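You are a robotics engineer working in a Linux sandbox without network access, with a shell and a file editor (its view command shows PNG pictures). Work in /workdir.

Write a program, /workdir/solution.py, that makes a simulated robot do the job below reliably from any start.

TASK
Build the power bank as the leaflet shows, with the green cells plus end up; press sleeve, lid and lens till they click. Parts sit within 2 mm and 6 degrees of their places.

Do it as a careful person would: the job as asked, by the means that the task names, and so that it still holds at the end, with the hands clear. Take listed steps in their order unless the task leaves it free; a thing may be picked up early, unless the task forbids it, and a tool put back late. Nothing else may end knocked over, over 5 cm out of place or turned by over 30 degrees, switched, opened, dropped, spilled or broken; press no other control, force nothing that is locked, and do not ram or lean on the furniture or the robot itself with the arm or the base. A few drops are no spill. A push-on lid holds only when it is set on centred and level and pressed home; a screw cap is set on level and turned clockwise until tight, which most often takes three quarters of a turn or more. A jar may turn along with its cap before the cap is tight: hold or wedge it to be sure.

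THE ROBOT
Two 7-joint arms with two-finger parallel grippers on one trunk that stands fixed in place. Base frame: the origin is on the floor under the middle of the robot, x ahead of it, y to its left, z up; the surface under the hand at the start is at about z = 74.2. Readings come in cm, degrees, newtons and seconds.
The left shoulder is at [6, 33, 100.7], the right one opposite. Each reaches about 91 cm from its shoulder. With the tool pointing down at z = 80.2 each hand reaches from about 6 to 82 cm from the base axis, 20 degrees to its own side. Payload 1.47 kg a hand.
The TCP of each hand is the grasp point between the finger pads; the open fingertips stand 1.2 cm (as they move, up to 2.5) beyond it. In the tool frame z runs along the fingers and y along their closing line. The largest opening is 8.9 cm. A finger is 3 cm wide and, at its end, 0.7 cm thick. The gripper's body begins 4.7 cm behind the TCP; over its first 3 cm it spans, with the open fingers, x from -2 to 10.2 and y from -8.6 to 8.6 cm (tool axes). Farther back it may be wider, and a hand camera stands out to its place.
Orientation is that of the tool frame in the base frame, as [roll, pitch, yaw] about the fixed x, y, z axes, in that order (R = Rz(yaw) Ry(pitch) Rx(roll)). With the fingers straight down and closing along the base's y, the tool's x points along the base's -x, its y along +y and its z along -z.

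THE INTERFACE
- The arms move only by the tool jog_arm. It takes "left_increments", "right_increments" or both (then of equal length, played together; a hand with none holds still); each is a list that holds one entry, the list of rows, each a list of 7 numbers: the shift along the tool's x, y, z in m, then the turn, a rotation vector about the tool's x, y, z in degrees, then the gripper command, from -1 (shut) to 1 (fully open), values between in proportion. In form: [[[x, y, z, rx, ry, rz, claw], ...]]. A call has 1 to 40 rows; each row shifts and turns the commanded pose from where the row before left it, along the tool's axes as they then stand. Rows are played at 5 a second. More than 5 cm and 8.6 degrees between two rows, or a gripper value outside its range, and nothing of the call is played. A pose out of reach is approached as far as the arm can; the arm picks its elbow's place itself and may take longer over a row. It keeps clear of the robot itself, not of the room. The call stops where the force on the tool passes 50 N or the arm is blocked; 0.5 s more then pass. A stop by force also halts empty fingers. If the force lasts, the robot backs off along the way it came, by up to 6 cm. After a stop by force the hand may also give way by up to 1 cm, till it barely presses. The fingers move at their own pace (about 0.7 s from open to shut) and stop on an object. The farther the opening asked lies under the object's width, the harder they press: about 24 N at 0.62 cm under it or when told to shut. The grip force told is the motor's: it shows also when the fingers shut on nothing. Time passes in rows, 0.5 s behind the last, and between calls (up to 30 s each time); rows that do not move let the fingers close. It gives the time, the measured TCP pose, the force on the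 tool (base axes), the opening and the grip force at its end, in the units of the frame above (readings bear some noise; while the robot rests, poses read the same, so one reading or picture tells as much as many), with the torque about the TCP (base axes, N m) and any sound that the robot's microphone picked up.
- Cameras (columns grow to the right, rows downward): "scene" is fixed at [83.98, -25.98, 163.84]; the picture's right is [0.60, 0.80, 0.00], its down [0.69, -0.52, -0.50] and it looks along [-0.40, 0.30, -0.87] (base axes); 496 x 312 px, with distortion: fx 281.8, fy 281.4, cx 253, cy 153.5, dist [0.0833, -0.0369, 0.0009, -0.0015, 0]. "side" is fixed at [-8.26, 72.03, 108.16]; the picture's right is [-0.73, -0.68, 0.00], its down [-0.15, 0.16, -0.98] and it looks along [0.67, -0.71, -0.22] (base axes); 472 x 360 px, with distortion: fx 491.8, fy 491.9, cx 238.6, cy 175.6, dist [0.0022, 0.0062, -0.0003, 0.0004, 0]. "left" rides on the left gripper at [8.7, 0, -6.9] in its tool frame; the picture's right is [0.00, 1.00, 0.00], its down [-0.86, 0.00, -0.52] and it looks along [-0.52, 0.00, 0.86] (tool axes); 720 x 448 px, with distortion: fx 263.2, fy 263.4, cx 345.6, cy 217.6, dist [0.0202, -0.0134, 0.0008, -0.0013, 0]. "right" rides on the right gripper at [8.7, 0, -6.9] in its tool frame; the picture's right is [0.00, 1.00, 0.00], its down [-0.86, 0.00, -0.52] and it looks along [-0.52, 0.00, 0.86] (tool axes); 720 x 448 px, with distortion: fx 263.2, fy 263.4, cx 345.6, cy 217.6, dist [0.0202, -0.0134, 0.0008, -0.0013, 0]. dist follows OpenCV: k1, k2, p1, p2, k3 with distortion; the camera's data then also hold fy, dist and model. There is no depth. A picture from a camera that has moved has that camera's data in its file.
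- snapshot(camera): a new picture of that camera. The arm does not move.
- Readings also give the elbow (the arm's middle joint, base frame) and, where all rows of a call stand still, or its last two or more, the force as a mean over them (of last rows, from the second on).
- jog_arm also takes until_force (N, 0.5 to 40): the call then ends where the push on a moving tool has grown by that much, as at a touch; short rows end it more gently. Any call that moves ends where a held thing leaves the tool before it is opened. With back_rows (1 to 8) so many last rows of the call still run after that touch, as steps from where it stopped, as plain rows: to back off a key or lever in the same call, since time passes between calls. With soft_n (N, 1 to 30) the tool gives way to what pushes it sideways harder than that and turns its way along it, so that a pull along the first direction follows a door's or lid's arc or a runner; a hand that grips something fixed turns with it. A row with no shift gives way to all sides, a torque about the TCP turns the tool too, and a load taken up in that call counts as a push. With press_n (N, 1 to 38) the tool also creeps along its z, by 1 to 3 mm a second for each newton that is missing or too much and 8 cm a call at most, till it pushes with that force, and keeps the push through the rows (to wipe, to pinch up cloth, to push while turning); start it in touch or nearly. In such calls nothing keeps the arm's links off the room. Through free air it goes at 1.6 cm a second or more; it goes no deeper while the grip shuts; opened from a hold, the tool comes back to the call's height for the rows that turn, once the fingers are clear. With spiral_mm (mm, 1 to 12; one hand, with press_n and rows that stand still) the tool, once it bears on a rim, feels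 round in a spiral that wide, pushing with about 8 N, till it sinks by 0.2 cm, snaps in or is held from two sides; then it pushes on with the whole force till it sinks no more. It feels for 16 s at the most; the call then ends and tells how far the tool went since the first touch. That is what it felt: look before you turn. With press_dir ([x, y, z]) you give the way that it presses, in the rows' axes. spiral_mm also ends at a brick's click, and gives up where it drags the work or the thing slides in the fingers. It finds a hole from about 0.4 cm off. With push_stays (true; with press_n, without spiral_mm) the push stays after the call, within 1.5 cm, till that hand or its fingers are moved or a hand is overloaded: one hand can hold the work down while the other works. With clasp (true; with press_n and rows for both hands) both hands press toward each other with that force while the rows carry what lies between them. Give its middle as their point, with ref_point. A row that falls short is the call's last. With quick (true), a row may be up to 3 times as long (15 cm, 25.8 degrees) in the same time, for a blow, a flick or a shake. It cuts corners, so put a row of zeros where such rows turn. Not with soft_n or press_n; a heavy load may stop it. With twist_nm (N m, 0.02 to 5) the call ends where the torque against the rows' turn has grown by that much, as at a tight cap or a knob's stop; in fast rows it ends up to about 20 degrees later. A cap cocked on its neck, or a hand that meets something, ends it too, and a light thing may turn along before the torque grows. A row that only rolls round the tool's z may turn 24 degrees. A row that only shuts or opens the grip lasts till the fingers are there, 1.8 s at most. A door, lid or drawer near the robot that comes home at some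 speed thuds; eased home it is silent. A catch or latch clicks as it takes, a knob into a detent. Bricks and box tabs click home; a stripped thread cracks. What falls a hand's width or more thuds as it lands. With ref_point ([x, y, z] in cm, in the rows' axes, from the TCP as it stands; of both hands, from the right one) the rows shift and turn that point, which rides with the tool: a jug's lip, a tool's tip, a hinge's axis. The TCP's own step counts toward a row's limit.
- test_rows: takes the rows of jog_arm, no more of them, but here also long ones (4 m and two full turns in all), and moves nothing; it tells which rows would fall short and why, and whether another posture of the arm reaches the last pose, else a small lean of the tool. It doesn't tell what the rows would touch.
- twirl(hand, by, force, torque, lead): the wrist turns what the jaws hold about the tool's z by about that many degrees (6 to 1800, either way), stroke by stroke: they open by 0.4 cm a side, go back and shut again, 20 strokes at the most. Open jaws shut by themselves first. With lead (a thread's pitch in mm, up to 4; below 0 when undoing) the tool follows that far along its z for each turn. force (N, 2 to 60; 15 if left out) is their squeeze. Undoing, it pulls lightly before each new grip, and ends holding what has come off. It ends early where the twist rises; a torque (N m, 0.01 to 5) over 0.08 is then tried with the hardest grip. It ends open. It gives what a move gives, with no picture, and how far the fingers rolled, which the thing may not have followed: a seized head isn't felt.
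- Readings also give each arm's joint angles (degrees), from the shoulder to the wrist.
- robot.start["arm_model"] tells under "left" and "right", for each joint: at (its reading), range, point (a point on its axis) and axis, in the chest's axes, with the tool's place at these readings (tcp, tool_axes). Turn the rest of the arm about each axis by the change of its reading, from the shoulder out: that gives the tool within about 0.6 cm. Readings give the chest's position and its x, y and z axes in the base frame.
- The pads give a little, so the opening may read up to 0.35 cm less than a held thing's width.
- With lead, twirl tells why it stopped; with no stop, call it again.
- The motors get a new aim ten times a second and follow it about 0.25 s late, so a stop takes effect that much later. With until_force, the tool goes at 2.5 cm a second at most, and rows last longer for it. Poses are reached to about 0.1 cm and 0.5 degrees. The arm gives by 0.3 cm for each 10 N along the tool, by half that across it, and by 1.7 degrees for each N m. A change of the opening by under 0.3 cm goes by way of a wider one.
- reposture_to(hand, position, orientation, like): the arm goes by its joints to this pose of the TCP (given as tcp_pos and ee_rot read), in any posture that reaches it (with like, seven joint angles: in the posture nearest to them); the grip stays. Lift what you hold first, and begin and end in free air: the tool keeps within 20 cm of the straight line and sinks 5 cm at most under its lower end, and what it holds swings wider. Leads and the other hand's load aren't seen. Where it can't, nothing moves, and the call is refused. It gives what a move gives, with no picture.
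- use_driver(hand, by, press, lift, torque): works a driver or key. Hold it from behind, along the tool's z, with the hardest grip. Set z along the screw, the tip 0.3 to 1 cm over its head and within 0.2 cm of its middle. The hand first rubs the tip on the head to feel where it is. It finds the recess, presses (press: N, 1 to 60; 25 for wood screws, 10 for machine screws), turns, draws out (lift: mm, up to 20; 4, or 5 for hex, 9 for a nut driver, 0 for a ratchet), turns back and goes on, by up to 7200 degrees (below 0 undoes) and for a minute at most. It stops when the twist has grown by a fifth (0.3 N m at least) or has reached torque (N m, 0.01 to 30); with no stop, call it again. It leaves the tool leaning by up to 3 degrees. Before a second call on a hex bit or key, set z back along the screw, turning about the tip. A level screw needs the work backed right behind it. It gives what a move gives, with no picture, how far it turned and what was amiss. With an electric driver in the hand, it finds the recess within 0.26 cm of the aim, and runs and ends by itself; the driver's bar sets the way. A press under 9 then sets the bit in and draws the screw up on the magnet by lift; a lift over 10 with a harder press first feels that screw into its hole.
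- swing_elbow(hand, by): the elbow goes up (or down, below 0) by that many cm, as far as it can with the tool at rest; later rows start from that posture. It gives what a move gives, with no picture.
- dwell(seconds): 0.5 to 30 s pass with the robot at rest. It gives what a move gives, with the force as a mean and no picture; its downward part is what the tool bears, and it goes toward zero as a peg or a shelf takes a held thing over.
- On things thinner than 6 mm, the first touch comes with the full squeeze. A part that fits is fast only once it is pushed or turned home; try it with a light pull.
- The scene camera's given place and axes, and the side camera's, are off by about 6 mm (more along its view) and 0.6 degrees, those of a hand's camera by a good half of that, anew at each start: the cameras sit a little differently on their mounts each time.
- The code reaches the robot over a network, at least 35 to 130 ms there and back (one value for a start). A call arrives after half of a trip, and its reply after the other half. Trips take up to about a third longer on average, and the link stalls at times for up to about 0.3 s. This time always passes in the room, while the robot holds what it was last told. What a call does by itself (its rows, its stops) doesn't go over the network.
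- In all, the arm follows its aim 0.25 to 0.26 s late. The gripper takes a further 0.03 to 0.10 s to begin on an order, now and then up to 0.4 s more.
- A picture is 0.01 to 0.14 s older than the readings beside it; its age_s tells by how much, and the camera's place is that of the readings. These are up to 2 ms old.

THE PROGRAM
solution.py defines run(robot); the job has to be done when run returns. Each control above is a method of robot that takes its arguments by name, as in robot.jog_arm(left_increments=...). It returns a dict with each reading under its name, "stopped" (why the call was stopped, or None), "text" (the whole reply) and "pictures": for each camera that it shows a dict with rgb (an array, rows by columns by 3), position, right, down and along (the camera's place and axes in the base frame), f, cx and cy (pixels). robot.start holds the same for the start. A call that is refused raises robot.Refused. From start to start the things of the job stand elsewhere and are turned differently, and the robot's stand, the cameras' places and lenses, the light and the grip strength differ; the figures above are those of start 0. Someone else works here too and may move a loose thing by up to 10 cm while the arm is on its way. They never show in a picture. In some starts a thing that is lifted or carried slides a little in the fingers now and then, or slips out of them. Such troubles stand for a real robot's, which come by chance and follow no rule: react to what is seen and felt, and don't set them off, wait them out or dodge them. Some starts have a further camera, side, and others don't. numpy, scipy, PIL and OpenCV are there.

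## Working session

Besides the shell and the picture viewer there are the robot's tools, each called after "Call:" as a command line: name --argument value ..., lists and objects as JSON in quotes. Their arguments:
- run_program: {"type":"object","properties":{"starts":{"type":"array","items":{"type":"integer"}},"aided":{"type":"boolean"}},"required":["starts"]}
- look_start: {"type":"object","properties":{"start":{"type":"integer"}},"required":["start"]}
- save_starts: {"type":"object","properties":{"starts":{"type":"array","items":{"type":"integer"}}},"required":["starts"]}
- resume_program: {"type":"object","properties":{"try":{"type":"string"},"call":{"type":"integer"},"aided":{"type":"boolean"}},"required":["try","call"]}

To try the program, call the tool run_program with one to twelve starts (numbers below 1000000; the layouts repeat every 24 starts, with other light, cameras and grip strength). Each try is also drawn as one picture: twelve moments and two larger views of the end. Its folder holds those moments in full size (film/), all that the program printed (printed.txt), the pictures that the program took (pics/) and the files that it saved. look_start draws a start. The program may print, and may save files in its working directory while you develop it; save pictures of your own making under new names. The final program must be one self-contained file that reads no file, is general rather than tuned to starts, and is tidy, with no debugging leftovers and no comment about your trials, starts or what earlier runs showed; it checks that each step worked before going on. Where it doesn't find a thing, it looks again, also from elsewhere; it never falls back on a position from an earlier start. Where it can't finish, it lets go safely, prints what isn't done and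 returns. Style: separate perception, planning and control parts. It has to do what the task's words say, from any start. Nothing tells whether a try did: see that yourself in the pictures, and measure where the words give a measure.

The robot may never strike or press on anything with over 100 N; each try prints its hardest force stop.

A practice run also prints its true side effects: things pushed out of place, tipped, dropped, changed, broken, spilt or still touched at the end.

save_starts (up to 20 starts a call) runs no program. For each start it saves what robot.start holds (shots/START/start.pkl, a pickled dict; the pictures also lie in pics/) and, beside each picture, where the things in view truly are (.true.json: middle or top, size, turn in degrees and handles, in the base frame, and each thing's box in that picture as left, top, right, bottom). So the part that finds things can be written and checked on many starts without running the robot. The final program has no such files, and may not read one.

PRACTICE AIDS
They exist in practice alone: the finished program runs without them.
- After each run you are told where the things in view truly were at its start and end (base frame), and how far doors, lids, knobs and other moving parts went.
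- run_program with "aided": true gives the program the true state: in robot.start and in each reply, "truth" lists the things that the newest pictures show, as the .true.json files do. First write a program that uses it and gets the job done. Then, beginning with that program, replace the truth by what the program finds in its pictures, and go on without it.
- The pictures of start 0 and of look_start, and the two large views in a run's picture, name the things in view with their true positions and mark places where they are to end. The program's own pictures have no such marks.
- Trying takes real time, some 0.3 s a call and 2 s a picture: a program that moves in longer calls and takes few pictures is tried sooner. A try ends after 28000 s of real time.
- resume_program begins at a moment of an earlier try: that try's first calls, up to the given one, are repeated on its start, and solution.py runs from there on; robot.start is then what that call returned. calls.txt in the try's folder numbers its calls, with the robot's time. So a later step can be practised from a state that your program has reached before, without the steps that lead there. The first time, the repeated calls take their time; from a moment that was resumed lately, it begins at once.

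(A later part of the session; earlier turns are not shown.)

```bash
cd /workdir; cat src/d_view.py src/e_fit.py
```

```text
# ======================================================================================
# Perception: pictures
# ======================================================================================


class View:
    """One picture of a hand's camera, with the lens and the place it was taken from."""

    def __init__(self, side, picture, tool, opening, mount=(0,) * 6):
        self.side, self.tool, self.opening = side, tool, opening
        self.rgb = np.ascontiguousarray(picture["rgb"])
        self.focal = np.array([picture["f"], picture.get("fy", picture["f"])], float)
        self.centre = np.array([picture["cx"], picture["cy"]], float)
        self.bend = np.array(picture.get("dist", np.zeros(5)), float)
        self.told = shift(*picture["position"])
        self.told[:3, :3] = Rotation.from_matrix(
            np.transpose([picture["right"], picture["down"], picture["along"]])).as_matrix()
        self.gain, self.rates, self.blinds = None, None, []
        self.correct(mount)

    def correct(self, mount):
        """Applies the camera's true seat on its mount, and masks out the hand's own fingers."""
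        self.pose = self.told @ motion(mount)
        self.eye = self.pose[:3, 3]
        self.clear = np.zeros(self.rgb.shape[:2], np.uint8)
        self.clear[2:-2, 2:-2] = 1
        for piece in finger_pieces(self.opening) + [PALM]:
            hull = cv2.convexHull(np.int32(self.project(place(self.tool, piece))))
            cv2.fillConvexPoly(self.clear, hull, 0)
        self.clear = cv2.erode(self.clear, np.ones((5, 5), np.uint8))

    def project(self, points):
        seen = (points - self.eye) @ self.pose[:3, :3]
        depth = np.maximum(seen[..., 2], 0.1)
        x, y = np.clip(seen[..., 0] / depth, -3, 3), np.clip(seen[..., 1] / depth, -3, 3)
        k1, k2, p1, p2, k3 = self.bend
        r = np.minimum(x * x + y * y, 3.0)
        gain = 1 + r * (k1 + r * (k2 + r * k3))
        bent = [x * gain + 2 * p1 * x * y + p2 * (r + 2 * x * x),
                y * gain + p1 * (r + 2 * y * y) + 2 * p2 * x * y]
        return np.stack(bent, -1) * self.focal + self.centre

    def directions(self, pixels):
        """The pixels' lines of sight in the camera's own frame."""
        matrix = np.diag([*self.focal, 1.0])
        matrix[:2, 2] = self.centre
        flat = cv2.undistortPointsIter(np.reshape(pixels, (-1, 1, 2)).astype(float), matrix,
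                                       self.bend, None, None, (3, 20, 1e-8)).reshape(-1, 2)
        return unit(np.c_[flat, np.ones(len(flat))])

    def sees(self, pixels):
        return sample(self.clear, pixels, cv2.INTER_NEAREST) > 0

    def mat_colour(self):
        """The colour of the mat in this picture, and the share of the picture it fills."""
        pixels = np.float32(self.rgb[::4, ::4])[self.clear[::4, ::4] > 0] + 1
        red, green, blue = pixels.T
        mat = (green > 1.2 * red) & (green > 0.9 * blue) & (blue > 0.9 * red) & (green > 35)
        return (np.median(pixels[mat], 0) if mat.any() else PALETTE["mat"]), mat.mean()

    def develop(self, gain):
        """Evens out the camera's cast and rates each pixel, 0 to 100, for each of the colours."""
        self.gain = np.float32(gain)
        image = cv2.GaussianBlur(self.rgb * self.gain, (0, 0), 0.7) + 8
        red, blue = np.log(image[..., 0] / image[..., 1]), np.log(image[..., 2] / image[..., 1])
        light = np.log(image[..., 1] / 123)
        blown = ramp(self.rgb.min(-1).astype(np.float32), 200, 235)
        plain = np.maximum(ramp(np.hypot(red + 0.07, blue + 0.07), 0.3, 0.17), blown)
        warm = ramp(red - blue, 0.14, 0.32) * ramp(red, -0.22, -0.06) * ramp(blue, -0.05, -0.18)
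        reddish = ramp(red + 0.65 * blue, -0.15, -0.08)
        bluish = ramp(blue, -0.02, 0.14) * ramp(red, -0.08, -0.2) * (1 - blown)
        dark = plain * ramp(light, -0.05, -0.35)
        rates = {
            "mat": ramp(np.hypot((red + 0.44) / 1.6, blue + 0.23), 0.1, 0.06)
            * ramp(light, -0.9, -0.6) * ramp(light, 0.6, 0.45),
            "white": plain * ramp(light, -0.15, 0.15),
            "metal": plain * ramp(light, -0.6, -0.2),
            "grey": dark,
            "black": np.maximum(dark, ramp(light, -1.0, -1.5) * (1 - bluish)),
            "green": ramp(blue - 0.43 * red, -0.11, -0.2) * ramp(red, -0.14, -0.27),
            "pcb": ramp(blue, -0.22, -0.32) * ramp(red, -0.2, -0.35),
            "yellow": warm * (1 - reddish),
            "orange": warm * reddish,
            "blue": bluish}
        self.rates = np.stack([np.uint8(100 * rates[colour]) for colour in COLOURS], -1)

    def lookup(self, points):
        """Row and column of the points' pixels; those outside land on the masked border."""
        pixels = np.rint(self.project(points)).astype(np.int32)
        rows, columns = self.clear.shape
        return np.clip(pixels[..., 1], 0, rows - 1), np.clip(pixels[..., 0], 0, columns - 1)

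    def without(self, things):
        """This view with some things masked out."""
        view = copy.copy(self)
        view.clear = self.clear.copy()
        for thing in things:
            if (place(inverse(self.pose), thing.hull)[:, 2] > 1).all():
                hull = cv2.convexHull(np.int32(self.project(thing.hull)))
                cv2.fillConvexPoly(view.clear, hull, 0)
                cv2.polylines(view.clear, [hull], True, 0, 5)
        return view

    def behind(self, things):
        """This view, knowing of things that may hide others."""
        view = copy.copy(self)
        view.blinds = list(things)
        return view

    def shows(self, points):
        """Which of the points are not hidden by the boxes round those things."""
        shown = np.ones(len(points), bool)
        for thing in self.blinds:
            back = inverse(thing.pose @ shift(*thing.shape.middle))
            start = place(back, points)
            way = place(back, self.eye) - start + 1e-9
            walls = np.sign(way) * (np.r_[thing.shape.half, thing.shape.height / 2] + 0.05)
            enter, leave = ((-walls - start) / way).max(1), ((walls - start) / way).min(1)
            shown &= np.maximum(enter, 0) + 0.25 / np.linalg.norm(way, axis=1) > np.minimum(leave, 1)
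        return shown


def sample(image, pixels, how=cv2.INTER_LINEAR):
    """The image's values at any array of pixel positions; zero outside of it."""
    count = pixels.size // 2
    flat = np.zeros((-(-max(count, 1) // 1024) * 1024, 2), np.float32)
    flat[:count] = pixels.reshape(-1, 2)
    values = cv2.remap(image, flat.reshape(-1, 1024, 2), None, how)
    return values.reshape(len(flat), -1)[:count].reshape(pixels.shape[:-1] + image.shape[2:])


def landmarks(view, plane, half, cell):
    """SIFT points of the picture as laid flat on a plane: places, directions, descriptors."""
    steps = np.arange(-half, half, cell)
    points = place(plane, grid(steps, steps, [0.0])[:, :, 0])
    pixels = view.project(points)
    steep = np.abs(unit(view.eye - points) @ plane[:3, 2]) > 0.5
    mask = cv2.erode(np.uint8(view.sees(pixels) & steep), np.ones((11, 11), np.uint8))
    flat = sample(cv2.cvtColor(view.rgb, cv2.COLOR_RGB2GRAY), pixels, cv2.INTER_CUBIC)
    sift = cv2.SIFT_create(contrastThreshold=0.012, enable_precise_upscale=True)
    found = {key.pt: key for key in sift.detect(flat, mask) if key.size > 2.5}
    keys = sorted(found.values(), key=lambda key: -key.response)[:900]
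    for key in keys:
        key.angle = 0
    keys, descriptors = sift.compute(flat, keys)
    if len(keys) < 2:
        return np.zeros((2, 3)), np.zeros((2, 3)), np.zeros((2, 128), np.float32)
    places = place(plane, [(key.pt[1] * cell - half, key.pt[0] * cell - half, 0) for key in keys])
    return places, view.directions(view.project(places)), np.float32(unit(descriptors))


def pair_landmarks(marks, reach):
    """Landmarks seen in two views: both views' numbers and both directions."""
    pairs = [np.zeros((0, 8))]
    for (i, a), (j, b) in itertools.combinations(enumerate(marks), 2):
        gap = (a[0] ** 2).sum(1)[:, None] + (b[0] ** 2).sum(1) - 2 * a[0] @ b[0].T
        likeness = np.where(gap < reach ** 2, a[2] @ b[2].T, 0)
        rows, best = np.arange(len(likeness)), likeness.argmax(1)
        mutual = likeness.argmax(0)[best] == rows
        first = likeness[rows, best]
        likeness[rows, best] = 0
        good = mutual & (first > 0.86) & (1 - first < 0.55 * (1 - likeness.max(1)))
        pairs.append(np.c_[np.tile([i, j], (good.sum(), 1)), a[1][good], b[1][best[good]]])
    pairs = np.vstack(pairs)
    return pairs[:, 0].astype(int), pairs[:, 1].astype(int), pairs[:, 2:5], pairs[:, 5:]


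def intersect(first, second, from_first, from_second):
    """Where pairs of sight lines meet: the points, the miss in radians, the sine between."""
    a = np.einsum("nij,nj->ni", first[:, :3, :3], from_first)
    b = np.einsum("nij,nj->ni", second[:, :3, :3], from_second)
    base, across = second[:, :3, 3] - first[:, :3, 3], np.cross(a, b)
    sine = np.maximum(np.linalg.norm(across, axis=1), 1e-6)
    across /= sine[:, None]
    along_a = (np.cross(base, b) * across).sum(1) / sine
    along_b = (np.cross(base, a) * across).sum(1) / sine
    points = first[:, :3, 3] + (a * along_a[:, None] + base + b * along_b[:, None]) / 2
    return points, (base * across).sum(1) / (np.hypot(along_a, along_b) + 1e-6), sine


def balance(views):
    """Finds each camera's gains, from the mat's colour, and develops the views with them."""
    gains = {}
    for side in {view.side for view in views}:
        own = [view for view in views if view.side == side]
        colours = sorted((view.mat_colour() for view in own), key=lambda found: -found[1])
        gains[side] = PALETTE["mat"] / np.median([colour for colour, _ in colours[:7]], 0)
        for view in own:
            view.develop(gains[side])
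    return gains


def calibrate(views):
    """Finds how each camera sits on its hand, by making the views of the table agree.

    Each view may also differ a little from its reading. The views are corrected in place.
    """
    marks = []
    for view in views:
        ahead = unit(view.pose[:3, 2] - Z)
        middle = view.eye + ahead * (GROUND - view.eye[2]) / ahead[2]
        marks.append(landmarks(view, shift(*middle), 28, 0.085))
    i, j, from_i, from_j = pair_landmarks(marks, 3.5)
    told = np.array([view.told for view in views])
    sides = sorted({view.side for view in views})
    shares = np.c_[[[view.side == side for side in sides] for view in views], np.eye(len(views))]
    spread = np.r_[np.tile([0.3, 0.3, 0.5, 0.4, 0.4, 0.4], len(sides)),
                   np.tile([0.04, 0.04, 0.04, 0.1, 0.1, 0.1], len(views))]
    unknown = np.zeros((shares.shape[1], 6))

    def errors(first, second):
        points, miss, sine = intersect(first, second, from_i, from_j)
        return np.c_[miss / 0.001, (points[:, 2] - GROUND) * sine / 0.06], points, sine

    for scale in (16, 16, 8, 8, 4, 4, 2, 2, 1.5, 1.5, 1.5):
        poses = told @ motion(shares @ unknown)
        error, points, sine = errors(poses[i], poses[j])
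        sound = (np.abs(points[:, 2] - GROUND - 3) < 5) & (sine > 0.15)
        weight = sound[:, None] / (1 + (error / scale) ** 2) ** 2
        on_mat = np.zeros(len(i), bool)
        for k, view in enumerate(views):
            around = points[i == k, None] + 0.6 * np.array([X, Y, -X, -Y])
            on_mat[i == k] = view.rates[view.lookup(around)][..., 0].min(-1) > 50
        weight[:, 1] *= weight[:, 0] * on_mat
        jacobian = np.zeros((len(i), 2, len(unknown), 6))
        for axis, nudge in enumerate(motion(np.eye(6) * 1e-3)):
            for number, moved in ((i, errors(poses[i] @ nudge, poses[j])),
                                  (j, errors(poses[i], poses[j] @ nudge))):
                jacobian[..., axis] += (moved[0] - error)[..., None] * shares[number, None] / 1e-3
        jacobian = jacobian.reshape(2 * len(i), -1)
        weighted = jacobian.T * weight.ravel() * 0.3
        unknown -= np.linalg.solve(weighted @ jacobian + np.diag(spread ** -2),
                                   weighted @ error.ravel() + unknown.ravel() / spread ** 2
                                   ).reshape(-1, 6)
    for view, mount in zip(views, shares @ unknown):
        view.correct(mount)
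    return dict(zip(sides, unknown))


# ======================================================================================
# Perception: poses
# ======================================================================================

FREE = (0.4, 0.4, 0.4, 8, 8, 8)
LEVEL = (0.4, 0.4, 0.03, 0.4, 0.4, 8)
SEATED = (0.15, 0.15, 0.1, 1.5, 1.5, 2)
WORKSPACE = np.array([(28, -50, GROUND), (90, 56, GROUND + 10.4)])


def nudged(shape, pose, steps, axes=np.eye(4)):
    """The pose moved by small steps along the given axes, turning about the part's middle."""
    pivot = axes.copy()
    pivot[:3, 3] = place(pose, shape.middle)
    return pivot @ motion(steps) @ (inverse(pivot) @ pose)


def best_views(shape, pose, views, count):
    """The nearest views that show most of the part."""
    points = place(pose, shape.cloud[::len(shape.cloud) // 40])
    worth = [view.clear[view.lookup(points)].mean() ** 2
             / np.linalg.norm(view.eye - points.mean(0)) ** 2 for view in views]
    return [views[k] for k in np.argsort(worth)[::-1][:count] if worth[k] > 5e-5]


class Palette:
    """The colours that some views should show of a shape near some pose."""

    def __init__(self, shape, pose, views):
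        self.shape, self.samples, self.most = shape, [], 1e-9
        for view in views:
            sight = place(inverse(pose), view.eye) - shape.middle
            points, colours = shape.template(sight)
            weight = 1 / (np.linalg.norm(sight) ** 2 * len(points))
            shown = view.shows(place(pose, points))
            self.samples.append((view, points[shown], colours[shown], weight))
            self.most += weight * len(points)

    def tally(self, poses):
        """For each pose and colour, and last for the part's outside: the hits and the tries."""
        hits, tries = np.zeros((2, len(poses), len(COLOURS) + 1))
        for view, points, colours, weight in self.samples:
            rows, columns = view.lookup(place(poses, points))
            rates = view.rates[rows, columns, np.where(colours < 0, self.shape.colour, colours)]
            clear, groups = view.clear[rows, columns], weight * np.eye(len(COLOURS) + 1)[colours]
            hits += (clear * np.where(colours < 0, 100 - rates, rates) / 100) @ groups
            tries += clear @ groups
        return hits, tries

    def likeness(self, poses):
        """How well the views bear out each of the poses, from -1 to 1."""
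        hits, tries = self.tally(poses)
        return (2 * hits - tries).sum(1) / (tries.sum(1) + 0.03 * self.most)

    def verdict(self, pose):
        """A stricter figure, from 0 to 1, in which each of the colours has to be there."""
        hits, tries = (row[0] for row in self.tally(pose[None]))
        powers = np.sqrt(tries) / (np.sqrt(tries).sum() + 1e-9)
        shown = tries.sum() / self.most
        return np.prod((0.02 + hits / (tries + 1e-9)) ** powers) * ramp(shown, 0.05, 0.25)


def match_colours(shape, pose, views, spread, axes=np.eye(4), rounds=8):
    """Draws poses round the given one, ever closer round those whose colours match best."""
    random, palette = np.random.default_rng(0), Palette(shape, pose, views)
    mean, scatter = np.zeros(6), np.diag(np.square(spread, dtype=float))
    for _ in range(rounds):
        steps = np.r_[[mean], random.multivariate_normal(mean, scatter, 110, method="cholesky")]
        score = palette.likeness(nudged(shape, pose, steps, axes))
        elite = steps[np.argsort(0.004 * ((steps / spread) ** 2).sum(1) - score)[:16]]
        scatter = 0.7 * (elite - mean).T @ (elite - mean) / len(elite) + 0.2 * scatter
        mean = elite.mean(0)
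    return nudged(shape, pose, mean, axes)


class Outline:
    """The edges that one view should show of a shape near some pose."""

    def __init__(self, shape, pose, view):
        edges = shape.edges(place(inverse(pose), view.eye))
        shown = view.shows(place(pose, edges[0] + 0.1 * edges[2]))
        self.points, self.tangents, self.outward, faces, self.prisms, self.folds = (
            column[shown] for column in edges)
        own, around, bare = (np.array(column)[self.prisms] for column in zip(*[
            (PALETTE[p.colour], PALETTE[p.on], p.on == "mat") for p in shape.prisms]))
        within, beyond = (own * (0.55 + 0.45 * np.maximum(normals @ pose[2, :3], 0))[:, None]
                          for normals in (faces, self.outward))
        self.inner, self.outer = within, np.where(self.folds[:, None], beyond, around)
        self.bare, self.view, self.image = bare & ~self.folds, view, np.float32(view.rgb)

    def contrast(self, beyond, colours):
        """How the colour should change inward across each edge, given what lies beyond it.

        A change of hue counts for more than one of brightness, which a shadow also makes.
        """
        other = self.bare & (sample(self.view.rates[..., 0], beyond) < 30) & \
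            (np.linalg.norm(colours - self.inner, axis=1) > 40)
        outer = np.where(other[:, None], colours, self.outer)
        change, brighter = self.inner - outer, unit(outer)
        return unit(change - 0.8 * brighter * (change * brighter).sum(1, keepdims=True))

    def measure(self, pose, reach):
        """The edges' normals in the picture, how far off they lie, weights, and what is clear."""
        pixels, ahead, outside = (self.view.project(place(pose, self.points + 0.02 * way))
                                  for way in (0, self.tangents, self.outward))
        along = (ahead - pixels) / 0.02
        normals = unit(along[:, ::-1] * [1, -1])
        normals *= np.sign(((outside - pixels) * normals).sum(1))[:, None]
        steps = np.arange(-reach - 1.5, reach + 1.6, 0.5)
        lines = pixels[:, None] + steps[:, None] * normals[:, None]
        profile = sample(self.image, lines + np.multiply.outer([-1, 0, 1], unit(along)[:, None]))
        profile = profile.mean(0) * self.view.gain
        profile = np.einsum("nsc,nc->ns", profile, self.contrast(lines[:, -1], profile[:, -1]))
        slope = ndimage.gaussian_filter1d(-profile, 1.4, axis=1, order=1, mode="nearest") * 2
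        before, here, after = slope[:, 1:-3], slope[:, 2:-2], slope[:, 3:-1]
        peaks = np.where((here > before) & (here >= after), here, 0)
        peak = (np.sqrt(np.maximum(peaks, 0)) * np.exp(-(steps[2:-2] / reach) ** 2)).argmax(1)
        a, b, c = (values[np.arange(len(peak)), peak] for values in (before, peaks, after))
        offsets = steps[2:-2][peak] + np.clip((c - a) / np.maximum(2 * b - a - c, 1e-6), -1, 1) / 4
        clear = self.view.sees(lines[:, [1, len(steps) // 2, -2]]).all(1)
        clear = clear * np.where(self.folds, 0.4, 1)
        length = np.minimum(np.linalg.norm(along, axis=1) / 12, 1)
        return normals, offsets, ramp(b, 1.5, 10) * clear * length, clear


def match_edges(shape, pose, views, spread, axes=np.eye(4), expected=None):
    """Moves the pose till its edges lie on those of the pictures.

    `spread` tells how far it may stray from the expected pose. Also returns the share of
    the edges in view that were found.
    """
    expected = pose if expected is None else expected
    pivot = axes.copy()
    pivot[:3, 3] = place(expected, shape.middle)
    step = step_of(inverse(pivot) @ pose @ inverse(expected) @ pivot)
    stiffness, found = np.asarray(spread, float) ** -2, 0.0
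    outlines = [Outline(shape, pose, view) for view in views]
    for reach, scale in ((4, 2.5), (3, 1.5), (2.5, 1.0), (2, 0.7), (2, 0.7)):
        poses = nudged(shape, expected, step + np.r_[[np.zeros(6)], np.eye(6) * 0.01], axes)
        normal, pull, hits, shown = np.diag(stiffness), -stiffness * step, 0, 1e-9
        for outline in outlines:
            normals, offsets, weight, clear = outline.measure(poses[0], reach)
            pixels = outline.view.project(place(poses, outline.points))
            jacobian = ((pixels[1:] - pixels[0]) * normals).sum(-1) / 0.01
            hits += (clear * (weight > 0) * (np.abs(offsets) < 1.2)).sum()
            shown += clear.sum()
            weight = weight / (1 + (offsets / scale) ** 2) ** 1.5 * 0.6
            normal += (jacobian * weight) @ jacobian.T
            pull += jacobian @ (weight * offsets)
        step, found = step + np.linalg.solve(normal, pull), hits / shown
    return nudged(shape, expected, step, axes), found


class Volume:
    """For each small cell over the table, the share of the views that show each colour there."""

    CELL, PAD = 1 / 3, 36

    def __init__(self, views):
        self.axes = [np.arange(low, high, self.CELL) for low, high in zip(*WORKSPACE)]
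        points = grid(*self.axes)
        sums = np.zeros(points.shape[:3] + (len(COLOURS),), np.uint16)
        self.count = np.zeros(points.shape[:3], np.uint8)
        for view in views:
            near = tuple(slice(*np.searchsorted(axis, [at - 32, at + 32]))
                         for axis, at in zip(self.axes[:2], view.eye))
            rows, columns = view.lookup(points[near])
            clear = view.clear[rows, columns] & \
                (((points[near][..., :1, :2] - view.eye[:2]) ** 2).sum(-1) < 32 ** 2)
            sums[near] += view.rates[rows, columns] * clear[..., None]
            self.count[near] += clear
        share = sums / np.float32(100.0 * np.maximum(self.count, 2))[..., None]
        self.share = np.pad(np.transpose(share, (3, 2, 0, 1)).copy(),
                            [(0, 0), (0, 0), (self.PAD,) * 2, (self.PAD,) * 2])

    def votes(self, colour):
        return np.moveaxis(self.share[COLOURS.index(colour), :, self.PAD:-self.PAD,
                                      self.PAD:-self.PAD], 0, -1)

    def mat(self):
        """The low and the high corner of the mat."""
        seen = self.votes("mat")[..., 0] > 0.6
        spans = [axis[seen.sum(1 - k) > 20] for k, axis in enumerate(self.axes[:2])]
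        return np.transpose([(span.min(), span.max()) for span in spans])

    def mean(self, colour, points):
        """For each place on the table, the colour's mean share at points that lie so round it."""
        pad, (layers, rows, columns) = self.PAD, self.share.shape[1:]
        total = np.zeros((rows - 2 * pad, columns - 2 * pad), np.float32)
        for x, y, z in np.rint((points - Z * GROUND) / self.CELL).astype(int):
            total += self.share[colour, min(max(z, 0), layers - 1),
                                pad + x:rows - pad + x, pad + y:columns - pad + y]
        return total / len(points)

    def candidates(self, shape, number):
        """The poses at which the shape matches the colours best: so many for each of its rests."""
        found = []
        for attitude, lift in shape.rests:
            rest = shape.resting(attitude, lift)
            groups, halo = shape.probes(rest)
            powers = np.sqrt([len(points) for points in groups.values()])
            plumb = abs(rest[2, 2]) > 0.99
            period = 1 if plumb and shape.round else 180 if plumb and shape.twofold else 360
            poses = [turn(Z, yaw) @ rest for yaw in range(0, period, 10)]
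            scores = np.array([
                np.prod([(self.mean(colour, place(pose, points)) + 0.05) ** power
                         for (colour, points), power in zip(groups.items(), powers / powers.sum())],
                        axis=0) * (1 - 0.8 * self.mean(shape.colour, place(pose, halo)))
                for pose in poses])
            peaks = np.argwhere((scores == ndimage.maximum_filter(scores, 7, mode="wrap"))
                                & (scores > 0.2))
            found += [shift(self.axes[0][x], self.axes[1][y]) @ poses[k]
                      for k, x, y in peaks[np.argsort(-scores[tuple(peaks.T)])[:number]]]
        return found
```

```bash
cd /workdir; cat src/f_find.py src/g_scene.py; cat dev/kin1.py dev/rec.py dev/collect.py
```

```text
@dataclass(eq=False)
class Thing:
    """A part at its pose, how well the pictures bore that out, and those still true to it."""
    shape: Shape
    pose: np.ndarray
    quality: float = 0.0
    views: list = field(default_factory=list)

    @property
    def middle(self):
        return place(self.pose, self.shape.middle)

    @property
    def cloud(self):
        return place(self.pose, self.shape.cloud)

    @property
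    def hull(self):
        return place(self.pose, self.shape.hull)


def settled(shape, pose):
    """The pose set square, and onto the mat if it nearly lies on it; None if it leans."""
    up, face = pose[2, :3], shape.face_up(pose)
    if face @ up < np.cos(np.radians(7)):
        return None
    square = pose.copy()
    square[:3, :3] = pose[:3, :3] @ Rotation.align_vectors(up, face)[0].as_matrix()
    square = shift(*(place(pose, shape.middle) - place(square, shape.middle))) @ square
    lift = place(square, shape.hull)[:, 2].min() - GROUND
    ground = 0 if lift > -0.12 else BARE_TABLE - GROUND
    return shift(z=ground - lift) @ square if lift < 0.25 else square


def judge(shape, pose, views, edges):
    """One figure for how well both the colours and the edges bear out a pose."""
    return np.sqrt(Palette(shape, pose, views).verdict(pose) * edges)


def fit(shape, pose, views):
    """The thing as it best matches the views, from a pose that is a few mm off."""
    pose, edges = match_edges(shape, match_colours(shape, pose, views, FREE), views, FREE)
    square = settled(shape, pose)
    if square is not None:
        square, square_edges = match_edges(shape, square, views, LEVEL)
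        if square_edges > edges - 0.04:
            pose, edges = square, square_edges
    return Thing(shape, pose, judge(shape, pose, views, edges), views)


def follow(thing, views, spread=LEVEL):
    """The thing as new views show it, if it has at most slid a little."""
    pose = match_colours(thing.shape, thing.pose, views, spread)
    pose, edges = match_edges(thing.shape, pose, views, spread, expected=thing.pose)
    return Thing(thing.shape, pose, judge(thing.shape, pose, views, edges), views)


def search(shape, volume, views, count, hints=(), taken=()):
    """Up to so many things of one shape, the best first. `hints` are poses worth a look."""
    rough = []
    for pose in [*hints, *volume.candidates(shape, 30 // len(shape.rests) + 2 * count)]:
        near = best_views(shape, pose, views, 5)
        if len(near) > 1:
            pose = match_colours(shape, pose, near, np.multiply(FREE, 1.5), rounds=3)
            rough.append(Thing(shape, pose, Palette(shape, pose, near).verdict(pose)))
    found, tries = [], 7 + 3 * count
    for guess in sorted(rough, key=lambda thing: -thing.quality):
        sure = [thing for thing in found if thing.quality > 0.75]
        if tries and len(sure) < count and not overlap(guess, [*sure, *taken]):
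            found.append(fit(shape, guess.pose, best_views(shape, guess.pose, views, 6)))
            tries -= 1
    kept = []
    for thing in sorted(found, key=lambda thing: -thing.quality):
        if thing.quality > 0.5 and not overlap(thing, [*kept, *taken]):
            kept.append(thing)
    return kept[:count]


def overlap(thing, others):
    """Whether a thing would share its room with any of some others of its shape."""
    shape = thing.shape
    core = np.r_[shape.half, shape.height / 2] * (0.8 if shape.round else 1)
    for other in others:
        inside = np.abs(place(inverse(other.pose), thing.cloud) - shape.middle) < core
        if inside.all(1).mean() > 0.06 or np.linalg.norm(thing.middle - other.middle) < 1.2:
            return True
    return False


def mark_shown(shape, pose, views):
    """Over 0 as far as the views show the white triangle on the front, under 0 as they don't."""
    patch = np.array([(0, 0, 0), (0.15, 0, 0), (-0.15, 0, 0), (0, 0, 0.15), (0, 0, -0.15)])
    points = place(pose, shape.mark + np.vstack([patch, patch + 1.7 * X, patch - 1.7 * X]))
    total = 0.0
    for view in views:
        sight = view.eye - points[0]
        pixels, facing = view.project(points), unit(sight) @ -pose[:3, 1]
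        if facing > 0.2 and view.sees(pixels).all() and view.shows(points).all():
            red = sample(view.rgb, pixels)[:, 0].reshape(3, -1).mean(1) * view.gain[0] + 10
            total += np.clip(np.log(red[0] / red[1:].max()) - 0.35, -0.35, 0.35) * \
                facing * 900 / (sight @ sight)
    return total


def face_front(thing, views):
    """Turns the pose round if the mark is on its back. Returns how sure that is."""
    turned = thing.pose @ turn(Z, 180)
    lead = mark_shown(thing.shape, thing.pose, views) - mark_shown(thing.shape, turned, views)
    if lead < 0:
        thing.pose = turned
    return abs(lead)


def print_lead(pose, views):
    """Over 0 if the cell's print runs up to the pose's top end, where its plus sign belongs."""
    angles, levels = np.radians(np.arange(0, 360, 6)), np.arange(0.45, 6.1, 0.1)
    outward = np.c_[np.cos(angles), np.sin(angles), 0 * angles]
    points = place(pose, 0.9 * outward[:, None] + np.outer(levels, Z))
    sums, weights = np.zeros((3, len(angles))), np.full(len(angles), 0.05)
    for view in views:
        pixels, sight = view.project(points), view.eye - place(pose, CELL.middle)
        light = np.log(sample(view.rgb, pixels)[..., 1] + 8.0)
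        low, mid, high = light[:, :7].mean(1), light[:, 10:-10].mean(1), light[:, -7:].mean(1)
        steps = np.array([low - high, low - mid, high - mid])
        steps -= (np.roll(steps, 4, 1) + np.roll(steps, -4, 1)) / 2
        clear = view.sees(pixels) & view.shows(points.reshape(-1, 3)).reshape(light.shape)
        facing = ndimage.minimum_filter1d(
            ramp(outward @ (unit(sight) @ pose[:3, :3]), 0.05, 0.8) * clear.all(1), 9, mode="wrap")
        weight = facing ** 2 * (25 / np.linalg.norm(sight)) ** 4
        sums, weights = sums + weight * steps, weights + weight
    across, from_low, from_high = ndimage.uniform_filter1d(sums / weights, 3, mode="wrap")
    return np.minimum(across, from_low).max() - np.minimum(-across, from_high).max()


def plus_up(cell, views):
    """Turns the pose over if the cell's plus end is its bottom. Returns how sure that is."""
    lead = print_lead(cell.pose, views)
    if lead < (-0.05 if cell.pose[2, 2] > 0.95 else 0):
        cell.pose = cell.pose @ shift(z=CELL.height) @ turn(X, 180)
    return abs(lead)


def seen_in_hand(shape, expected, view):
    """Where a held part lies in the tool frame, and how well the view bears that out.

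    The pads leave it free only to slide between them; a small shift counts as none in depth.
    """
    start = view.tool @ expected
    loose, tight = (0.4, 0.04, 0.4, 0.5, 6, 1), (0.15, 0.04, 0.04, 0.5, 0.7, 1)
    pose = match_colours(shape, start, [view], loose, view.tool)
    pose, edges = match_edges(shape, pose, [view], loose, view.tool, start)
    near, near_edges = match_edges(shape, pose, [view], tight, view.tool, start)
    if near_edges > edges - 0.04:
        pose, edges = near, near_edges
    return inverse(view.tool) @ pose, judge(shape, pose, [view], edges)


class Scene:
    """What lies where: the loose parts, the bank as far as it is built, and all the rest."""

    def __init__(self):
        self.loose, self.built, self.racks = [], {}, []
        self.mat, self.clutter = None, np.zeros((0, 3))

    @property
    def things(self):
        return [*self.racks, *self.built.values(), *self.loose]

    @property
    def foot(self):
        return self.built[STEPS[0]]

    def missing(self):
        """The shapes of which fewer are known than the bank needs."""
        known = [thing.shape for thing in self.things]
        needed = [step.shape for step in STEPS]
        return [shape for shape in dict.fromkeys(needed) if known.count(shape) < needed.count(shape)]

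    def seat(self, step):
        """Where a step's part belongs, as told by the part that it rests on."""
        guide = self.guide(step)
        origin = STEPS[1].seat[2] * Z if guide.shape is CELL_PACK else next(
            done.seat for done, thing in self.built.items() if thing is guide)
        return guide.pose @ shift(*np.subtract(step.seat, origin))

    def guide(self, step):
        if step.shape is CAP:
            return self.pack
        shape = {CELL: FOOT, BOARD: CAP, SLEEVE: CAP, LID: SLEEVE, LENS: LID}[step.shape]
        return next(thing for thing in self.built.values() if thing.shape is shape)

    def add(self, step, thing):
        self.loose = [other for other in self.loose if other is not thing]
        self.built[step] = thing
        self.pack = Thing(CELL_PACK, self.foot.pose @ shift(z=STEPS[1].seat[2]))

    def move_bank(self, change):
        for thing in [*self.built.values(), self.pack]:
            thing.pose = change @ thing.pose

    def screened(self, thing, views, held=None):
        """The views, knowing of what can hide a thing; not of what only holds or encloses it."""
        blinds = [other for other in self.things if other is not thing]
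        if thing.shape is not CELL and thing not in self.loose:
            order = [step.shape for step in STEPS]
            rank = order.index(CELL if thing.shape is CELL_PACK else thing.shape)
            blinds = [other for other in blinds if other not in self.built.values()
                      or order.index(other.shape) > rank
                      or other.shape is FOOT and thing.shape is CELL_PACK]
        return [view.behind(blinds + [held] * (held is not None)) for view in views]

    def lying_on(self, thing):
        """The loose part, if any, that lies on this one."""
        for other in self.loose:
            over = place(inverse(thing.pose), other.cloud)
            if other is not thing and other.hull[:, 2].min() > thing.hull[:, 2].min() - 0.3 and \
                    (np.abs(over[:, :2]) < thing.shape.half).all(1).mean() > 0.08 and \
                    thing.pose[2, 2] > 0.9 and other.middle[2] > thing.middle[2] + 0.2:
                return other
        return None

    def gone(self, view, near):
        """A loose part near a point that the view should show and does not, if there is one."""
        for thing in self.loose:
            if np.linalg.norm(thing.middle - near) < 18:
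                palette = Palette(thing.shape, thing.pose, self.screened(thing, [view]))
                hits, tries = palette.tally(thing.pose[None])
                own = thing.shape.colour
                if tries.sum() > 0.7 * palette.most and hits[0, own] < 0.04 * tries[0, own]:
                    return thing
        return None

    def read(self, views):
        """Finds everything anew."""
        volume = Volume(views)
        if self.mat is None:
            self.mat = volume.mat()
        earlier, self.loose, self.racks = self.things, [], []
        self.racks = search(RACK, volume, views, 1)
        if self.built:
            self.find_bank(volume, views)
        for shape in (BOARD, FOOT, SLEEVE, CAP, LID, LENS, CELL):
            steps = [step for step in STEPS if step.shape is shape and step not in self.built]
            hints = [thing.pose for thing in earlier if thing.shape is shape]
            if shape is CELL:
                hints += [rack.pose @ shift(x, y, 0.5) for rack in self.racks for x, y in RACK_HOLES]
            if self.built:
                hints += [self.foot.pose @ shift(*step.seat) for step in steps]
            behind = [view.behind(self.things) for view in views]
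            taken = [thing for thing in self.built.values() if thing.shape is shape]
            for thing in search(shape, volume, behind, len(steps), hints, taken) if steps else []:
                orient(thing, behind)
                self.loose.append(thing)
        self.find_clutter(views)

    def find_bank(self, volume, views):
        """Follows the bank to where it now stands, and strikes off what has come out of it."""
        steps = sorted(self.built, key=lambda step: step.shape is not SLEEVE)
        mark = np.add(steps[0].seat, steps[0].shape.mark)
        shape = Shape("bank", [prism.moved(*step.seat) for step in steps
                               for prism in step.shape.prisms], mark)
        found = search(shape, volume, views, 1, [self.foot.pose])
        if not found:
            self.built = {}
            return
        face_front(found[0], views)
        self.move_bank(found[0].pose @ inverse(self.foot.pose))
        for step in sorted(self.built, key=STEPS.index)[:0:-1]:
            thing = self.built[step]
            near = best_views(thing.shape, thing.pose, self.screened(thing, views), 6)
            if follow(thing, near, SEATED).quality < 0.4:
                del self.built[step]
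            elif step.shape is not CELL:
                break

    def find_clutter(self, views):
        """Points in the tops of the things that are no parts: where neither mat nor table shows."""
        volume = Volume([view.without(self.things) for view in views])
        points = grid(*volume.axes)
        mat, white = volume.votes("mat"), volume.votes("white")
        solid = (volume.count > 1) & (mat < 0.15) & (mat + white < 0.3)
        on_mat = ((points[..., :2] > self.mat[0] + 0.7) & (points[..., :2] < self.mat[1] - 0.7)).all(-1)
        solid[..., :5] |= (on_mat & (volume.count > 1) & (mat < 0.1))[..., :1]
        solid &= np.cumsum(~solid, axis=2) < 4
        solid &= (points[..., 0] > self.mat[0, 0] - 2.5) & (points[..., 0] < self.mat[1, 0] + 1)
        self.clutter = points[ndimage.binary_opening(solid, np.ones((2, 2, 1), bool))]
        for rack, (x, y) in itertools.product(self.racks, RACK_HOLES):
            cell = Thing(CELL, rack.pose @ shift(x, y, 0.5))
            if not overlap(cell, [thing for thing in self.loose if thing.shape is CELL]) and \
                    hole_filled(cell, views):
                self.clutter = np.vstack([self.clutter, cell.cloud])


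def hole_filled(cell, views):
    """Whether the round top of some cell shows where this one would stand."""
    near = best_views(CELL, cell.pose, views, 6)
    ring = 0.3 * np.array([X, Y, -X, -Y])
    levels = place(cell.pose, ring + np.array([2.5, 3.5, 4.5])[:, None, None] * Z)
    plain = [view.rates[view.lookup(levels)][..., :2].max(-1).mean() for view in near]
    return np.mean(plain) < 70 if plain else True


def orient(thing, views):
    """Tells a part's front from its back, or a cell's plus end. False if that is in doubt."""
    if thing.shape is CELL:
        return plus_up(thing, views) > 0.06 or thing.pose[2, 2] > 0.95
    return thing.shape.mark is None or face_front(thing, views) > 0.1

class Kinematics:
    """One arm's joints, solved for postures in which the elbow does not stand out sideways."""

    def __init__(self, model, chest):
        self.rest = np.array(model["at"], float)
        self.limits = np.array(model["range"], float) + [4, -4]
        self.limits[3, 0] = 32
        self.points = place(chest, model["point"])
        self.axes = unit(model["axis"]) @ chest[:3, :3].T
        self.tool = chest @ shift(*model["tcp"])
        self.tool[:3, :3] = chest[:3, :3] @ Rotation.from_matrix(
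            np.transpose(model["tool_axes"])).as_matrix()

    def forward(self, joints):
        """The tool's pose, and a point and the direction of each joint's axis."""
        turns = Rotation.from_rotvec(self.axes * np.radians(joints - self.rest)[:, None])
        rotation, offset, points, axes = np.eye(3), np.zeros(3), [], []
        for point, axis, turned in zip(self.points, self.axes, turns.as_matrix()):
            points.append(rotation @ point + offset)
            axes.append(rotation @ axis)
            offset = offset + rotation @ (point - turned @ point)
            rotation = rotation @ turned
        moved = shift(*offset)
        moved[:3, :3] = rotation
        return moved @ self.tool, np.array(points), np.array(axes)

    def solve(self, goal):
        """Joint angles for a tool pose, or None where the arm does not reach it."""
        wrist = goal[:3, 3] - 22 * goal[:3, 2] - self.points[0]
        if np.linalg.norm(wrist) > 76:
            return None
        bearing = np.degrees(np.arctan2(wrist[1], wrist[0]))
        joints = np.array([bearing * self.axes[0, 2], 20, 0, 100, 0, 70, 0.0])
        seen = self.forward(joints)[0][:3, :3].T @ goal[:3, :3]
        roll = np.degrees(np.arctan2(seen[1, 0] - seen[0, 1], seen[0, 0] + seen[1, 1]))
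        joints[6] = roll * (self.axes[6] @ self.tool[:3, 2])
        for round_ in range(40):
            tool, points, axes = self.forward(joints)
            error = np.r_[(goal[:3, 3] - tool[:3, 3]) / 30,
                          Rotation.from_matrix(goal[:3, :3] @ tool[:3, :3].T).as_rotvec()]
            if round_ > 8 and np.linalg.norm(error) < 1e-3:
                joints[6] = wrap(joints[6])
                within = (joints > self.limits[:, 0]) & (joints < self.limits[:, 1])
                return joints if within.all() else None
            jacobian = np.r_[np.cross(axes, tool[:3, 3] - points).T / 30, axes.T]
            undo = jacobian.T @ np.linalg.inv(jacobian @ jacobian.T + 1e-4 * np.eye(6))
            back = ramp(joints[1], 5, -25)
            calm = -np.radians(joints) * [back, 0, 1 - back, 0, 0.15, 0, 0] * (round_ < 12)
            change = undo @ (error - jacobian @ calm) + calm
            joints += np.degrees(change) * min(1, 0.5 / max(np.abs(change).max(), 1e-9))
        return None


import pickle as _pk
class Recorder:
    def __init__(s, robot):
        s._r=robot; s.Refused=robot.Refused; s.start=robot.start; s._f=open('log.pkl','wb'); s.n=0; s.truth=robot.start.get('truth'); s._put('start',{},robot.start)
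    def _put(s,name,k,r):
        if isinstance(r,dict):
            r=dict(r); r['pictures']={c:{**p,'rgb':cv2.imencode('.png',p['rgb'],[cv2.IMWRITE_PNG_COMPRESSION,1])[1]} for c,p in r.get('pictures',{}).items()}
        _pk.dump((name,k,r),s._f); s._f.flush()
    def __getattr__(s,name):
        def call(**k):
            s.n+=1
            try: r=getattr(s._r,name)(**k)
            except s.Refused as e:
                s._put(name,k,str(e)); raise
            if r.get('truth'): s.truth=r['truth']
            s._put(name,k,r); return r
        return call

SURVEY = {
 "right": [(38,-4,-20,15,0),(46,-2,-130,-15,0),(58,-4,-230,-20,0),(64,-6,-310,0,0),(46,-18,-270,-15,0),(52,-22,-200,-15,0),(62,-20,-140,0,0),(64,-26,-20,0,0),(50,-26,-80,-10,0),(37,-21,-25,0,0)],
}
SURVEY["left"]=[(x,-y+(6 if y<-10 else 8),-a,p,r) for x,y,a,p,r in SURVEY["right"]]
def run(robot):
    robot=Recorder(robot)
    s=robot.start
    chest=shift(*s['chest position']); chest[:3,:3]=np.transpose(s['chest axes'])
    K={h:Kinematics(s['arm_model'][h],chest) for h in ('left','right')}
    def go(h,T):
        q=K[h].solve(T)
        if q is None: print('noik',h,T[:3,3]); return False
        try:
            r=robot.reposture_to(hand=h,position=T[:3,3].tolist(),orientation=Rotation.from_matrix(T[:3,:3]).as_euler('xyz',degrees=True).tolist(),like=q.tolist())
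        except robot.Refused as e:
            print('refused',h,T[:3,3],e); return False
        d=np.abs(np.array(r[h+'_joint angles'])-q).max()
        if r['stopped'] or d>15: print('STOP',h,T[:3,3],r['stopped'],d)
        return True
    park={'right':pointing_down(38,-24,104,-30),'left':pointing_down(38,40,104,30)}
    go('left',park['left'])
    things={}
    for h in ('right','left'):
        for x,y,a,p,r in SURVEY[h]:
            if go(h,pointing_down(x,y,96,a,p,r)):
                for t in robot.snapshot(camera=h)['truth']:
                    things[(t['name'],round(t['centre'][0]),round(t['centre'][1]))]=t
        go(h,park[h])
    for h in ('right','left'):
        for t in things.values():
            if not any(k in t['name'] for k in ('green','lens','foot','lid','cap','sleeve')): continue
            x,y,_=t['centre']
            if (y<3)!=(h=='right'): continue
            sg=1 if h=='left' else -1
            az=np.degrees(np.arctan2(y-33*sg,x-6))
            for pitch in (0,15,30):
                T=pointing_down(x,y,92,az+sg*25,pitch); T[:3,3]-=T[:3,2]*pitch*0.15
                if K[h].solve(T) is not None: break
            if go(h,T): robot.snapshot(camera=h)
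        go(h,park[h])
```

```bash
cd /workdir; cat dev/env.py dev/logs.py dev/t_scene.py dev/lib1.py dev/par.sh; ls runs | head -50; ls runs/013_start0 runs/013_start0/film; cat runs/013_start0/printed.txt | head -60
```

```text
import sys,time,pickle,glob; sys.path.insert(0,'dev')
from logs import *
exec(''.join(open(f).read() for f in sorted(glob.glob('src/[a-z]_*.py'))))
np.set_printoptions(precision=2,suppress=True,linewidth=170)
SH={'cell rack':RACK,'board':BOARD,'foot':FOOT,'sleeve':SLEEVE,'cap':CAP,'lid':LID,'lens':LENS,'green cell':CELL}
def tool_of(r,c):
    T=shift(*r[c+'_tcp_pos']); T[:3,:3]=Rotation.from_euler('xyz',r[c+'_ee_rot'],degrees=True).as_matrix(); return T
def views(s):
    CAL=pickle.load(open('dev/cal.pkl','rb'))
    sh=shots(rundir(s)); V=[View(c,p,tool_of(r,c),r[c+'_gripper_width'],m) for (c,p,r,t),m in zip(sh,CAL[s])]
    g=balance(V[:20])
    for v in V[20:]: v.develop(g[v.side])
    return V,truth(sh)
def crop(v,P,half,n=200):
    d=unit(P-v.eye); a=unit(np.cross(d,Z+1e-3*X)); b=np.cross(d,a); st=np.linspace(-half,half,n); g=grid(st,st)
    return sample(v.rgb,v.project(P+g[...,1:]*a+g[...,:1]*b),cv2.INTER_CUBIC)
def overlay(v,shape,pose,n=360,half=None):
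    c=v.project(place(pose,shape.middle)); r=(half or shape.radius*1.15)*v.focal[0]/max(((place(pose,shape.middle)-v.eye)@v.pose[:3,2]),1)*1.1
    k=n/(2*r); st=(np.arange(n)-n/2)/k; g=grid(st,st)[...,::-1]+c
    im=np.clip(sample(np.float32(v.rgb),g,cv2.INTER_CUBIC)*v.gain*1.15,0,255); im[~v.sees(g)]*=[1,.6,.6]; im=np.ascontiguousarray(np.uint8(im))
    O=Outline(shape,pose,v); pts=O.points; nr,off,w,cl=O.measure(pose,2); px=v.project(place(pose,pts))
    for p,a,o,ww in zip(px,nr,off,w):
        q=(p-c)*k+n/2; cv2.circle(im,(int(round(q[0])),int(round(q[1]))),1,(255,0,255) if ww>0.2 else (0,0,255),-1)
    return np.ascontiguousarray(im[::-1,::-1])
def err(shape,pose,T):
    c=place(pose,shape.middle); key=[k for k in SH if SH[k] is shape][0]
    C=[t for t in T if key in t['name']]
    if not C: return None
    t=min(C,key=lambda t:np.linalg.norm(c-t['centre']))
    return t,c-t['centre'],0 if shape.round else wrap(yaw_of(pose)-t['yaw']),tilt_of(pose)-t['tilt']
import pickle,cv2,numpy as np
def load(run,decode=True):
    out=[]
    with open(run+'/log.pkl','rb') as f:
        while True:
            try: n,k,r=pickle.load(f)
            except EOFError: break
            if decode and isinstance(r,dict):
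                for p in r.get('pictures',{}).values(): p['rgb']=cv2.imdecode(p['rgb'],1)
            out.append((n,k,r))
    return out
import glob
def rundir(s): return ('runs/013_start%d' if s<12 else 'runs/014_start%d')%s
def shots(run):
    """list of (cam,picture,readings,truth)"""
    L=load(run); out=[]; last=L[0][2]
    for n,k,r in L[1:]:
        if not isinstance(r,dict): continue
        if n=='snapshot':
            c=k['camera']; out.append((c,r['pictures'][c],r if c+'_tcp_pos' in r else last,r.get('truth')))
        else: last=r
    return out
def truth(sh):
    T={}
    for s in sh:
        for t in s[3] or []: T[(t['name'],round(t['centre'][0]*2),round(t['centre'][1]*2))]=t
    return list(T.values())
def montage(ims,path,n,size=None):
    if size: ims=[cv2.resize(i,size,interpolation=cv2.INTER_AREA if size[0]<ims[0].shape[1] else cv2.INTER_CUBIC) for i in ims]
    ims=list(ims)+[ims[0]*0]*(-len(ims)%n)
    cv2.imwrite(path,np.vstack([np.hstack(ims[i:i+n]) for i in range(0,len(ims),n)])[:,:,::-1])
exec(open('dev/env.py').read())
ims=[]; R={}
for s in map(int,sys.argv[2:]):
    V,T=views(s); t0=time.time(); S=Scene(); S.read(V[:20]); o=[]
    for f in S.things:
        t,e,ey,et=err(f.shape,f.pose,T)
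        if f.shape in (CAP,RACK): ey=wrap(2*ey)/2
        if f.shape is CELL: et=min(abs(et),abs(180-tilt_of(f.pose)-t['tilt']))
        if not(np.linalg.norm(e[:2])<0.17 and abs(e[2])<0.2 and abs(ey)<2.5 and abs(et)<4) or f.quality<0.65: o.append('%s %.2f %s y%.0f t%.0f'%(f.shape.name,f.quality,e,ey,et))
    fill=[]
    for x,y in RACK_HOLES:
        c=Thing(CELL,S.racks[0].pose@shift(x,y,0.5)); near=best_views(CELL,c.pose,V[:20],6); lv=place(c.pose,0.3*np.array([X,Y,-X,-Y])+np.array([2.5,3.5,4.5])[:,None,None]*Z)
        tt=[t['name'][0] for t in T if 'cell' in t['name'] and np.linalg.norm(c.middle-t['centre'])<0.8]
        fill.append((tt[0] if tt else '')+'%d'%np.mean([v.rates[v.lookup(lv)][...,:2].max(-1).mean() for v in near]))
    print(s,'%.0fs'%(time.time()-t0),[m.name for m in S.missing()],o,' '.join(fill),[(a.shape.name,S.lying_on(a).shape.name) for a in S.loose if S.lying_on(a)],flush=True)
    R[s]=(S.mat,S.clutter,[(f.shape.name,f.pose,f.quality) for f in S.things])
    H=np.zeros((260,450)); 
    for pts,sg in [(S.clutter,1)]: np.maximum.at(H,(np.clip((92-pts[:,0])*4,0,259).astype(int),np.clip((58-pts[:,1])*4,0,449).astype(int)),pts[:,2]-74)
    im=cv2.applyColorMap(np.uint8(np.clip(cv2.dilate(H,np.ones((2,2)))*28,0,255)),cv2.COLORMAP_TURBO)[:,:,::-1].copy()
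    for f in S.things: cv2.polylines(im,[cv2.convexHull(np.int32(np.c_[(58-f.hull[:,1])*4,(92-f.hull[:,0])*4]))],True,(255,255,255),1)
    cv2.putText(im,str(s),(4,20),0,0.7,(255,255,255),2); ims.append(im)
montage(ims,'dev/lay%s.png'%sys.argv[1],4); pickle.dump(R,open('dev/scene%s.pkl'%sys.argv[1],'wb'))
import numpy as np, cv2, pickle, time
from scipy.spatial.transform import Rotation as Rot
np.set_printoptions(precision=2,suppress=True)
def rpy(r): return Rot.from_euler('xyz',r,degrees=True).as_matrix()
def rz(a): return Rot.from_euler('z',a,degrees=True).as_matrix()
def ry(a): return Rot.from_euler('y',a,degrees=True).as_matrix()
def rx(a): return Rot.from_euler('x',a,degrees=True).as_matrix()
DOWN=np.diag([-1.,1,-1])
def down(yaw=0,pitch=0,roll=0): return rz(yaw)@ry(-pitch)@rx(roll)@DOWN
CAM=np.array([8.7,0,-6.9]); ALONG=np.array([-0.517,0,0.856])
def tip(w): return 1.2+np.sqrt(5.5**2-(w/2-0.885)**2)-4.204
def claw(w): return float(np.clip(w/4.45-1,-1,1))
def wrap(a): return (a+180)%360-180
class Bot:
    def __init__(s,robot):
        s.r=robot; s.last=robot.start; s.shots=[]
        s.g={h:(-1. if s.last[h+'_grip_force']>5 else claw(s.last[h+'_gripper_width'])) for h in ('left','right')}
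        s.cmd={h:s.pose(h) for h in s.g}
    def pose(s,h): return np.array(s.last[h+'_tcp_pos'],float), rpy(s.last[h+'_ee_rot'])
    def rows(s,h,p,R,g=None,step=4.,ang=8.):
        p0,R0=s.cmd[h]
        if g is not None: s.g[h]=g
        rv=Rot.from_matrix(R0.T@R).as_rotvec(degrees=True)
        n=max(1,int(np.ceil(max(np.linalg.norm(p-p0)/step,np.linalg.norm(rv)/ang))))
        out=[];Rc=R0
        for i in range(n):
            out.append([*map(float,Rc.T@(p-p0)/n/100),*map(float,rv/n),s.g[h]])
            Rc=Rc@Rot.from_rotvec(rv/n,degrees=True).as_matrix()
        return out
    def jog(s,h,rows,**k):
        r=s.r.jog_arm(**{h+'_increments':[rows]},**k); s.last=r; return r
    def rep(s,h,tag=''):
        r=s.last; q,Q=s.pose(h)
        extra=[l for l in r['text'].split('\n') if not l.startswith(('left_','right_','chest','clock','truth','hardest','stops so')) and 'joints allow' not in l]
        extra=[e[:60] for e in extra]; print(tag,h[0],q,r[h+'_ee_rot'],'F',r[h+'_force'],'M',r[h+'_moment'],'w',r[h+'_gripper_width'],r[h+'_grip_force'],'t',r['clock'],extra)
    def move(s,h,p,R=None,g=None,step=4.,tag=None,**k):
        p=np.array(p,float)
        if R is None: R=s.cmd[h][1]
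        p0=s.cmd[h][0]; rows=s.rows(h,p,R,g,step)
        for i in range(0,len(rows),40):
            r=s.jog(h,rows[i:i+40],**k)
            if r['stopped']: break
        q,Q=s.pose(h)
        off=np.linalg.norm(q-p)>0.5 or np.linalg.norm(Rot.from_matrix(Q@R.T).as_rotvec(degrees=True))>2
        s.cmd[h]=(q,Q) if (r['stopped'] or off) else (p,R)
        if r['stopped'] and "on the row's line" in r['stopped']:
            d=(p-p0)/np.linalg.norm(p-p0); s.cmd[h]=(p0+d*((q-p0)@d),R)
        if tag or off or r['stopped']: s.rep(h,(tag or 'OFF')+str(p))
        return r
    def yaw(s,h):
        R=s.cmd[h][1]; y=np.degrees(np.arctan2(-R[0,1],R[1,1])); return s.fold(h,y)
    def fold(s,h,y): return (y+20)%360-20 if h=='left' else -((-y+20)%360-20)
    def fly(s,h,xy,yaw,z,pitch=0,safe=94,g=None,roll=0):
        p=s.cmd[h][0]
        if p[2]<safe-0.5: s.move(h,[*p[:2],safe])
        y0=s.yaw(h); y1=s.fold(h,yaw); n=int(abs(y1-y0)//120)+1; p=s.cmd[h][0]
        for i in range(1,n+1):
            s.move(h,p+(np.array([*xy,max(safe,z)])-p)*i/n,down(y0+(y1-y0)*i/n,pitch,roll),g=g)
        if z<safe: s.move(h,[*xy,z],step=3)
    def rel(s,h,d,**k): return s.move(h,s.cmd[h][0]+d,**k)
    def grip(s,h,g,tag='grip'):
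        s.g[h]=g; s.jog(h,[[0,0,0,0,0,0,g]]*2); s.rep(h,tag)
    def snap(s,c,tag=''):
        r=s.r.snapshot(camera=c); p=r['pictures'][c]; s.shots.append((tag,c,p,{k:v for k,v in s.last.items() if k!='pictures'},r.get('truth')))
        s.truth=r.get('truth'); s.save()
        return p
    def find(s,name,cam='scene'):
        s.snap(cam,name); T=[t for t in s.truth if name in t['name']]
        return T
    def save(s): pickle.dump(s.shots,open('shots.pkl','wb'))
#!/bin/bash
export OMP_NUM_THREADS=1 OPENBLAS_NUM_THREADS=1
(python $1 a 0 1 2 3 4 5 6 7 8 9 10 11 > /tmp/a.txt 2>&1 & python $1 b 12 13 14 15 16 17 18 19 20 21 22 23 >/tmp/b.txt 2>&1; wait); cat /tmp/a.txt /tmp/b.txt
003_start0
004_start0
005_start0
006_start0
007_start0
008_start0
009_start0
010_start0
011_start0
012_start0
013_start0
013_start1
013_start10
013_start11
013_start2
013_start3
013_start4
013_start5
013_start6
013_start7
013_start8
013_start9
014_start12
014_start13
014_start14
014_start15
014_start16
014_start17
014_start18
014_start19
014_start20
014_start21
014_start22
014_start23
runs/013_start0:
calls.txt
film
film.png
log.pkl
pics
printed.txt
solution.py

runs/013_start0/film:
00_0s.png
01_7s.png
02_19s.png
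03_24s.png
04_29s.png
05_36s.png
06_48s.png
07_54s.png
08_59s.png
09_67s.png
10_77s.png
11_80s.png
STOP right [ 46. -18.  96.] None 9.221687594691064
```

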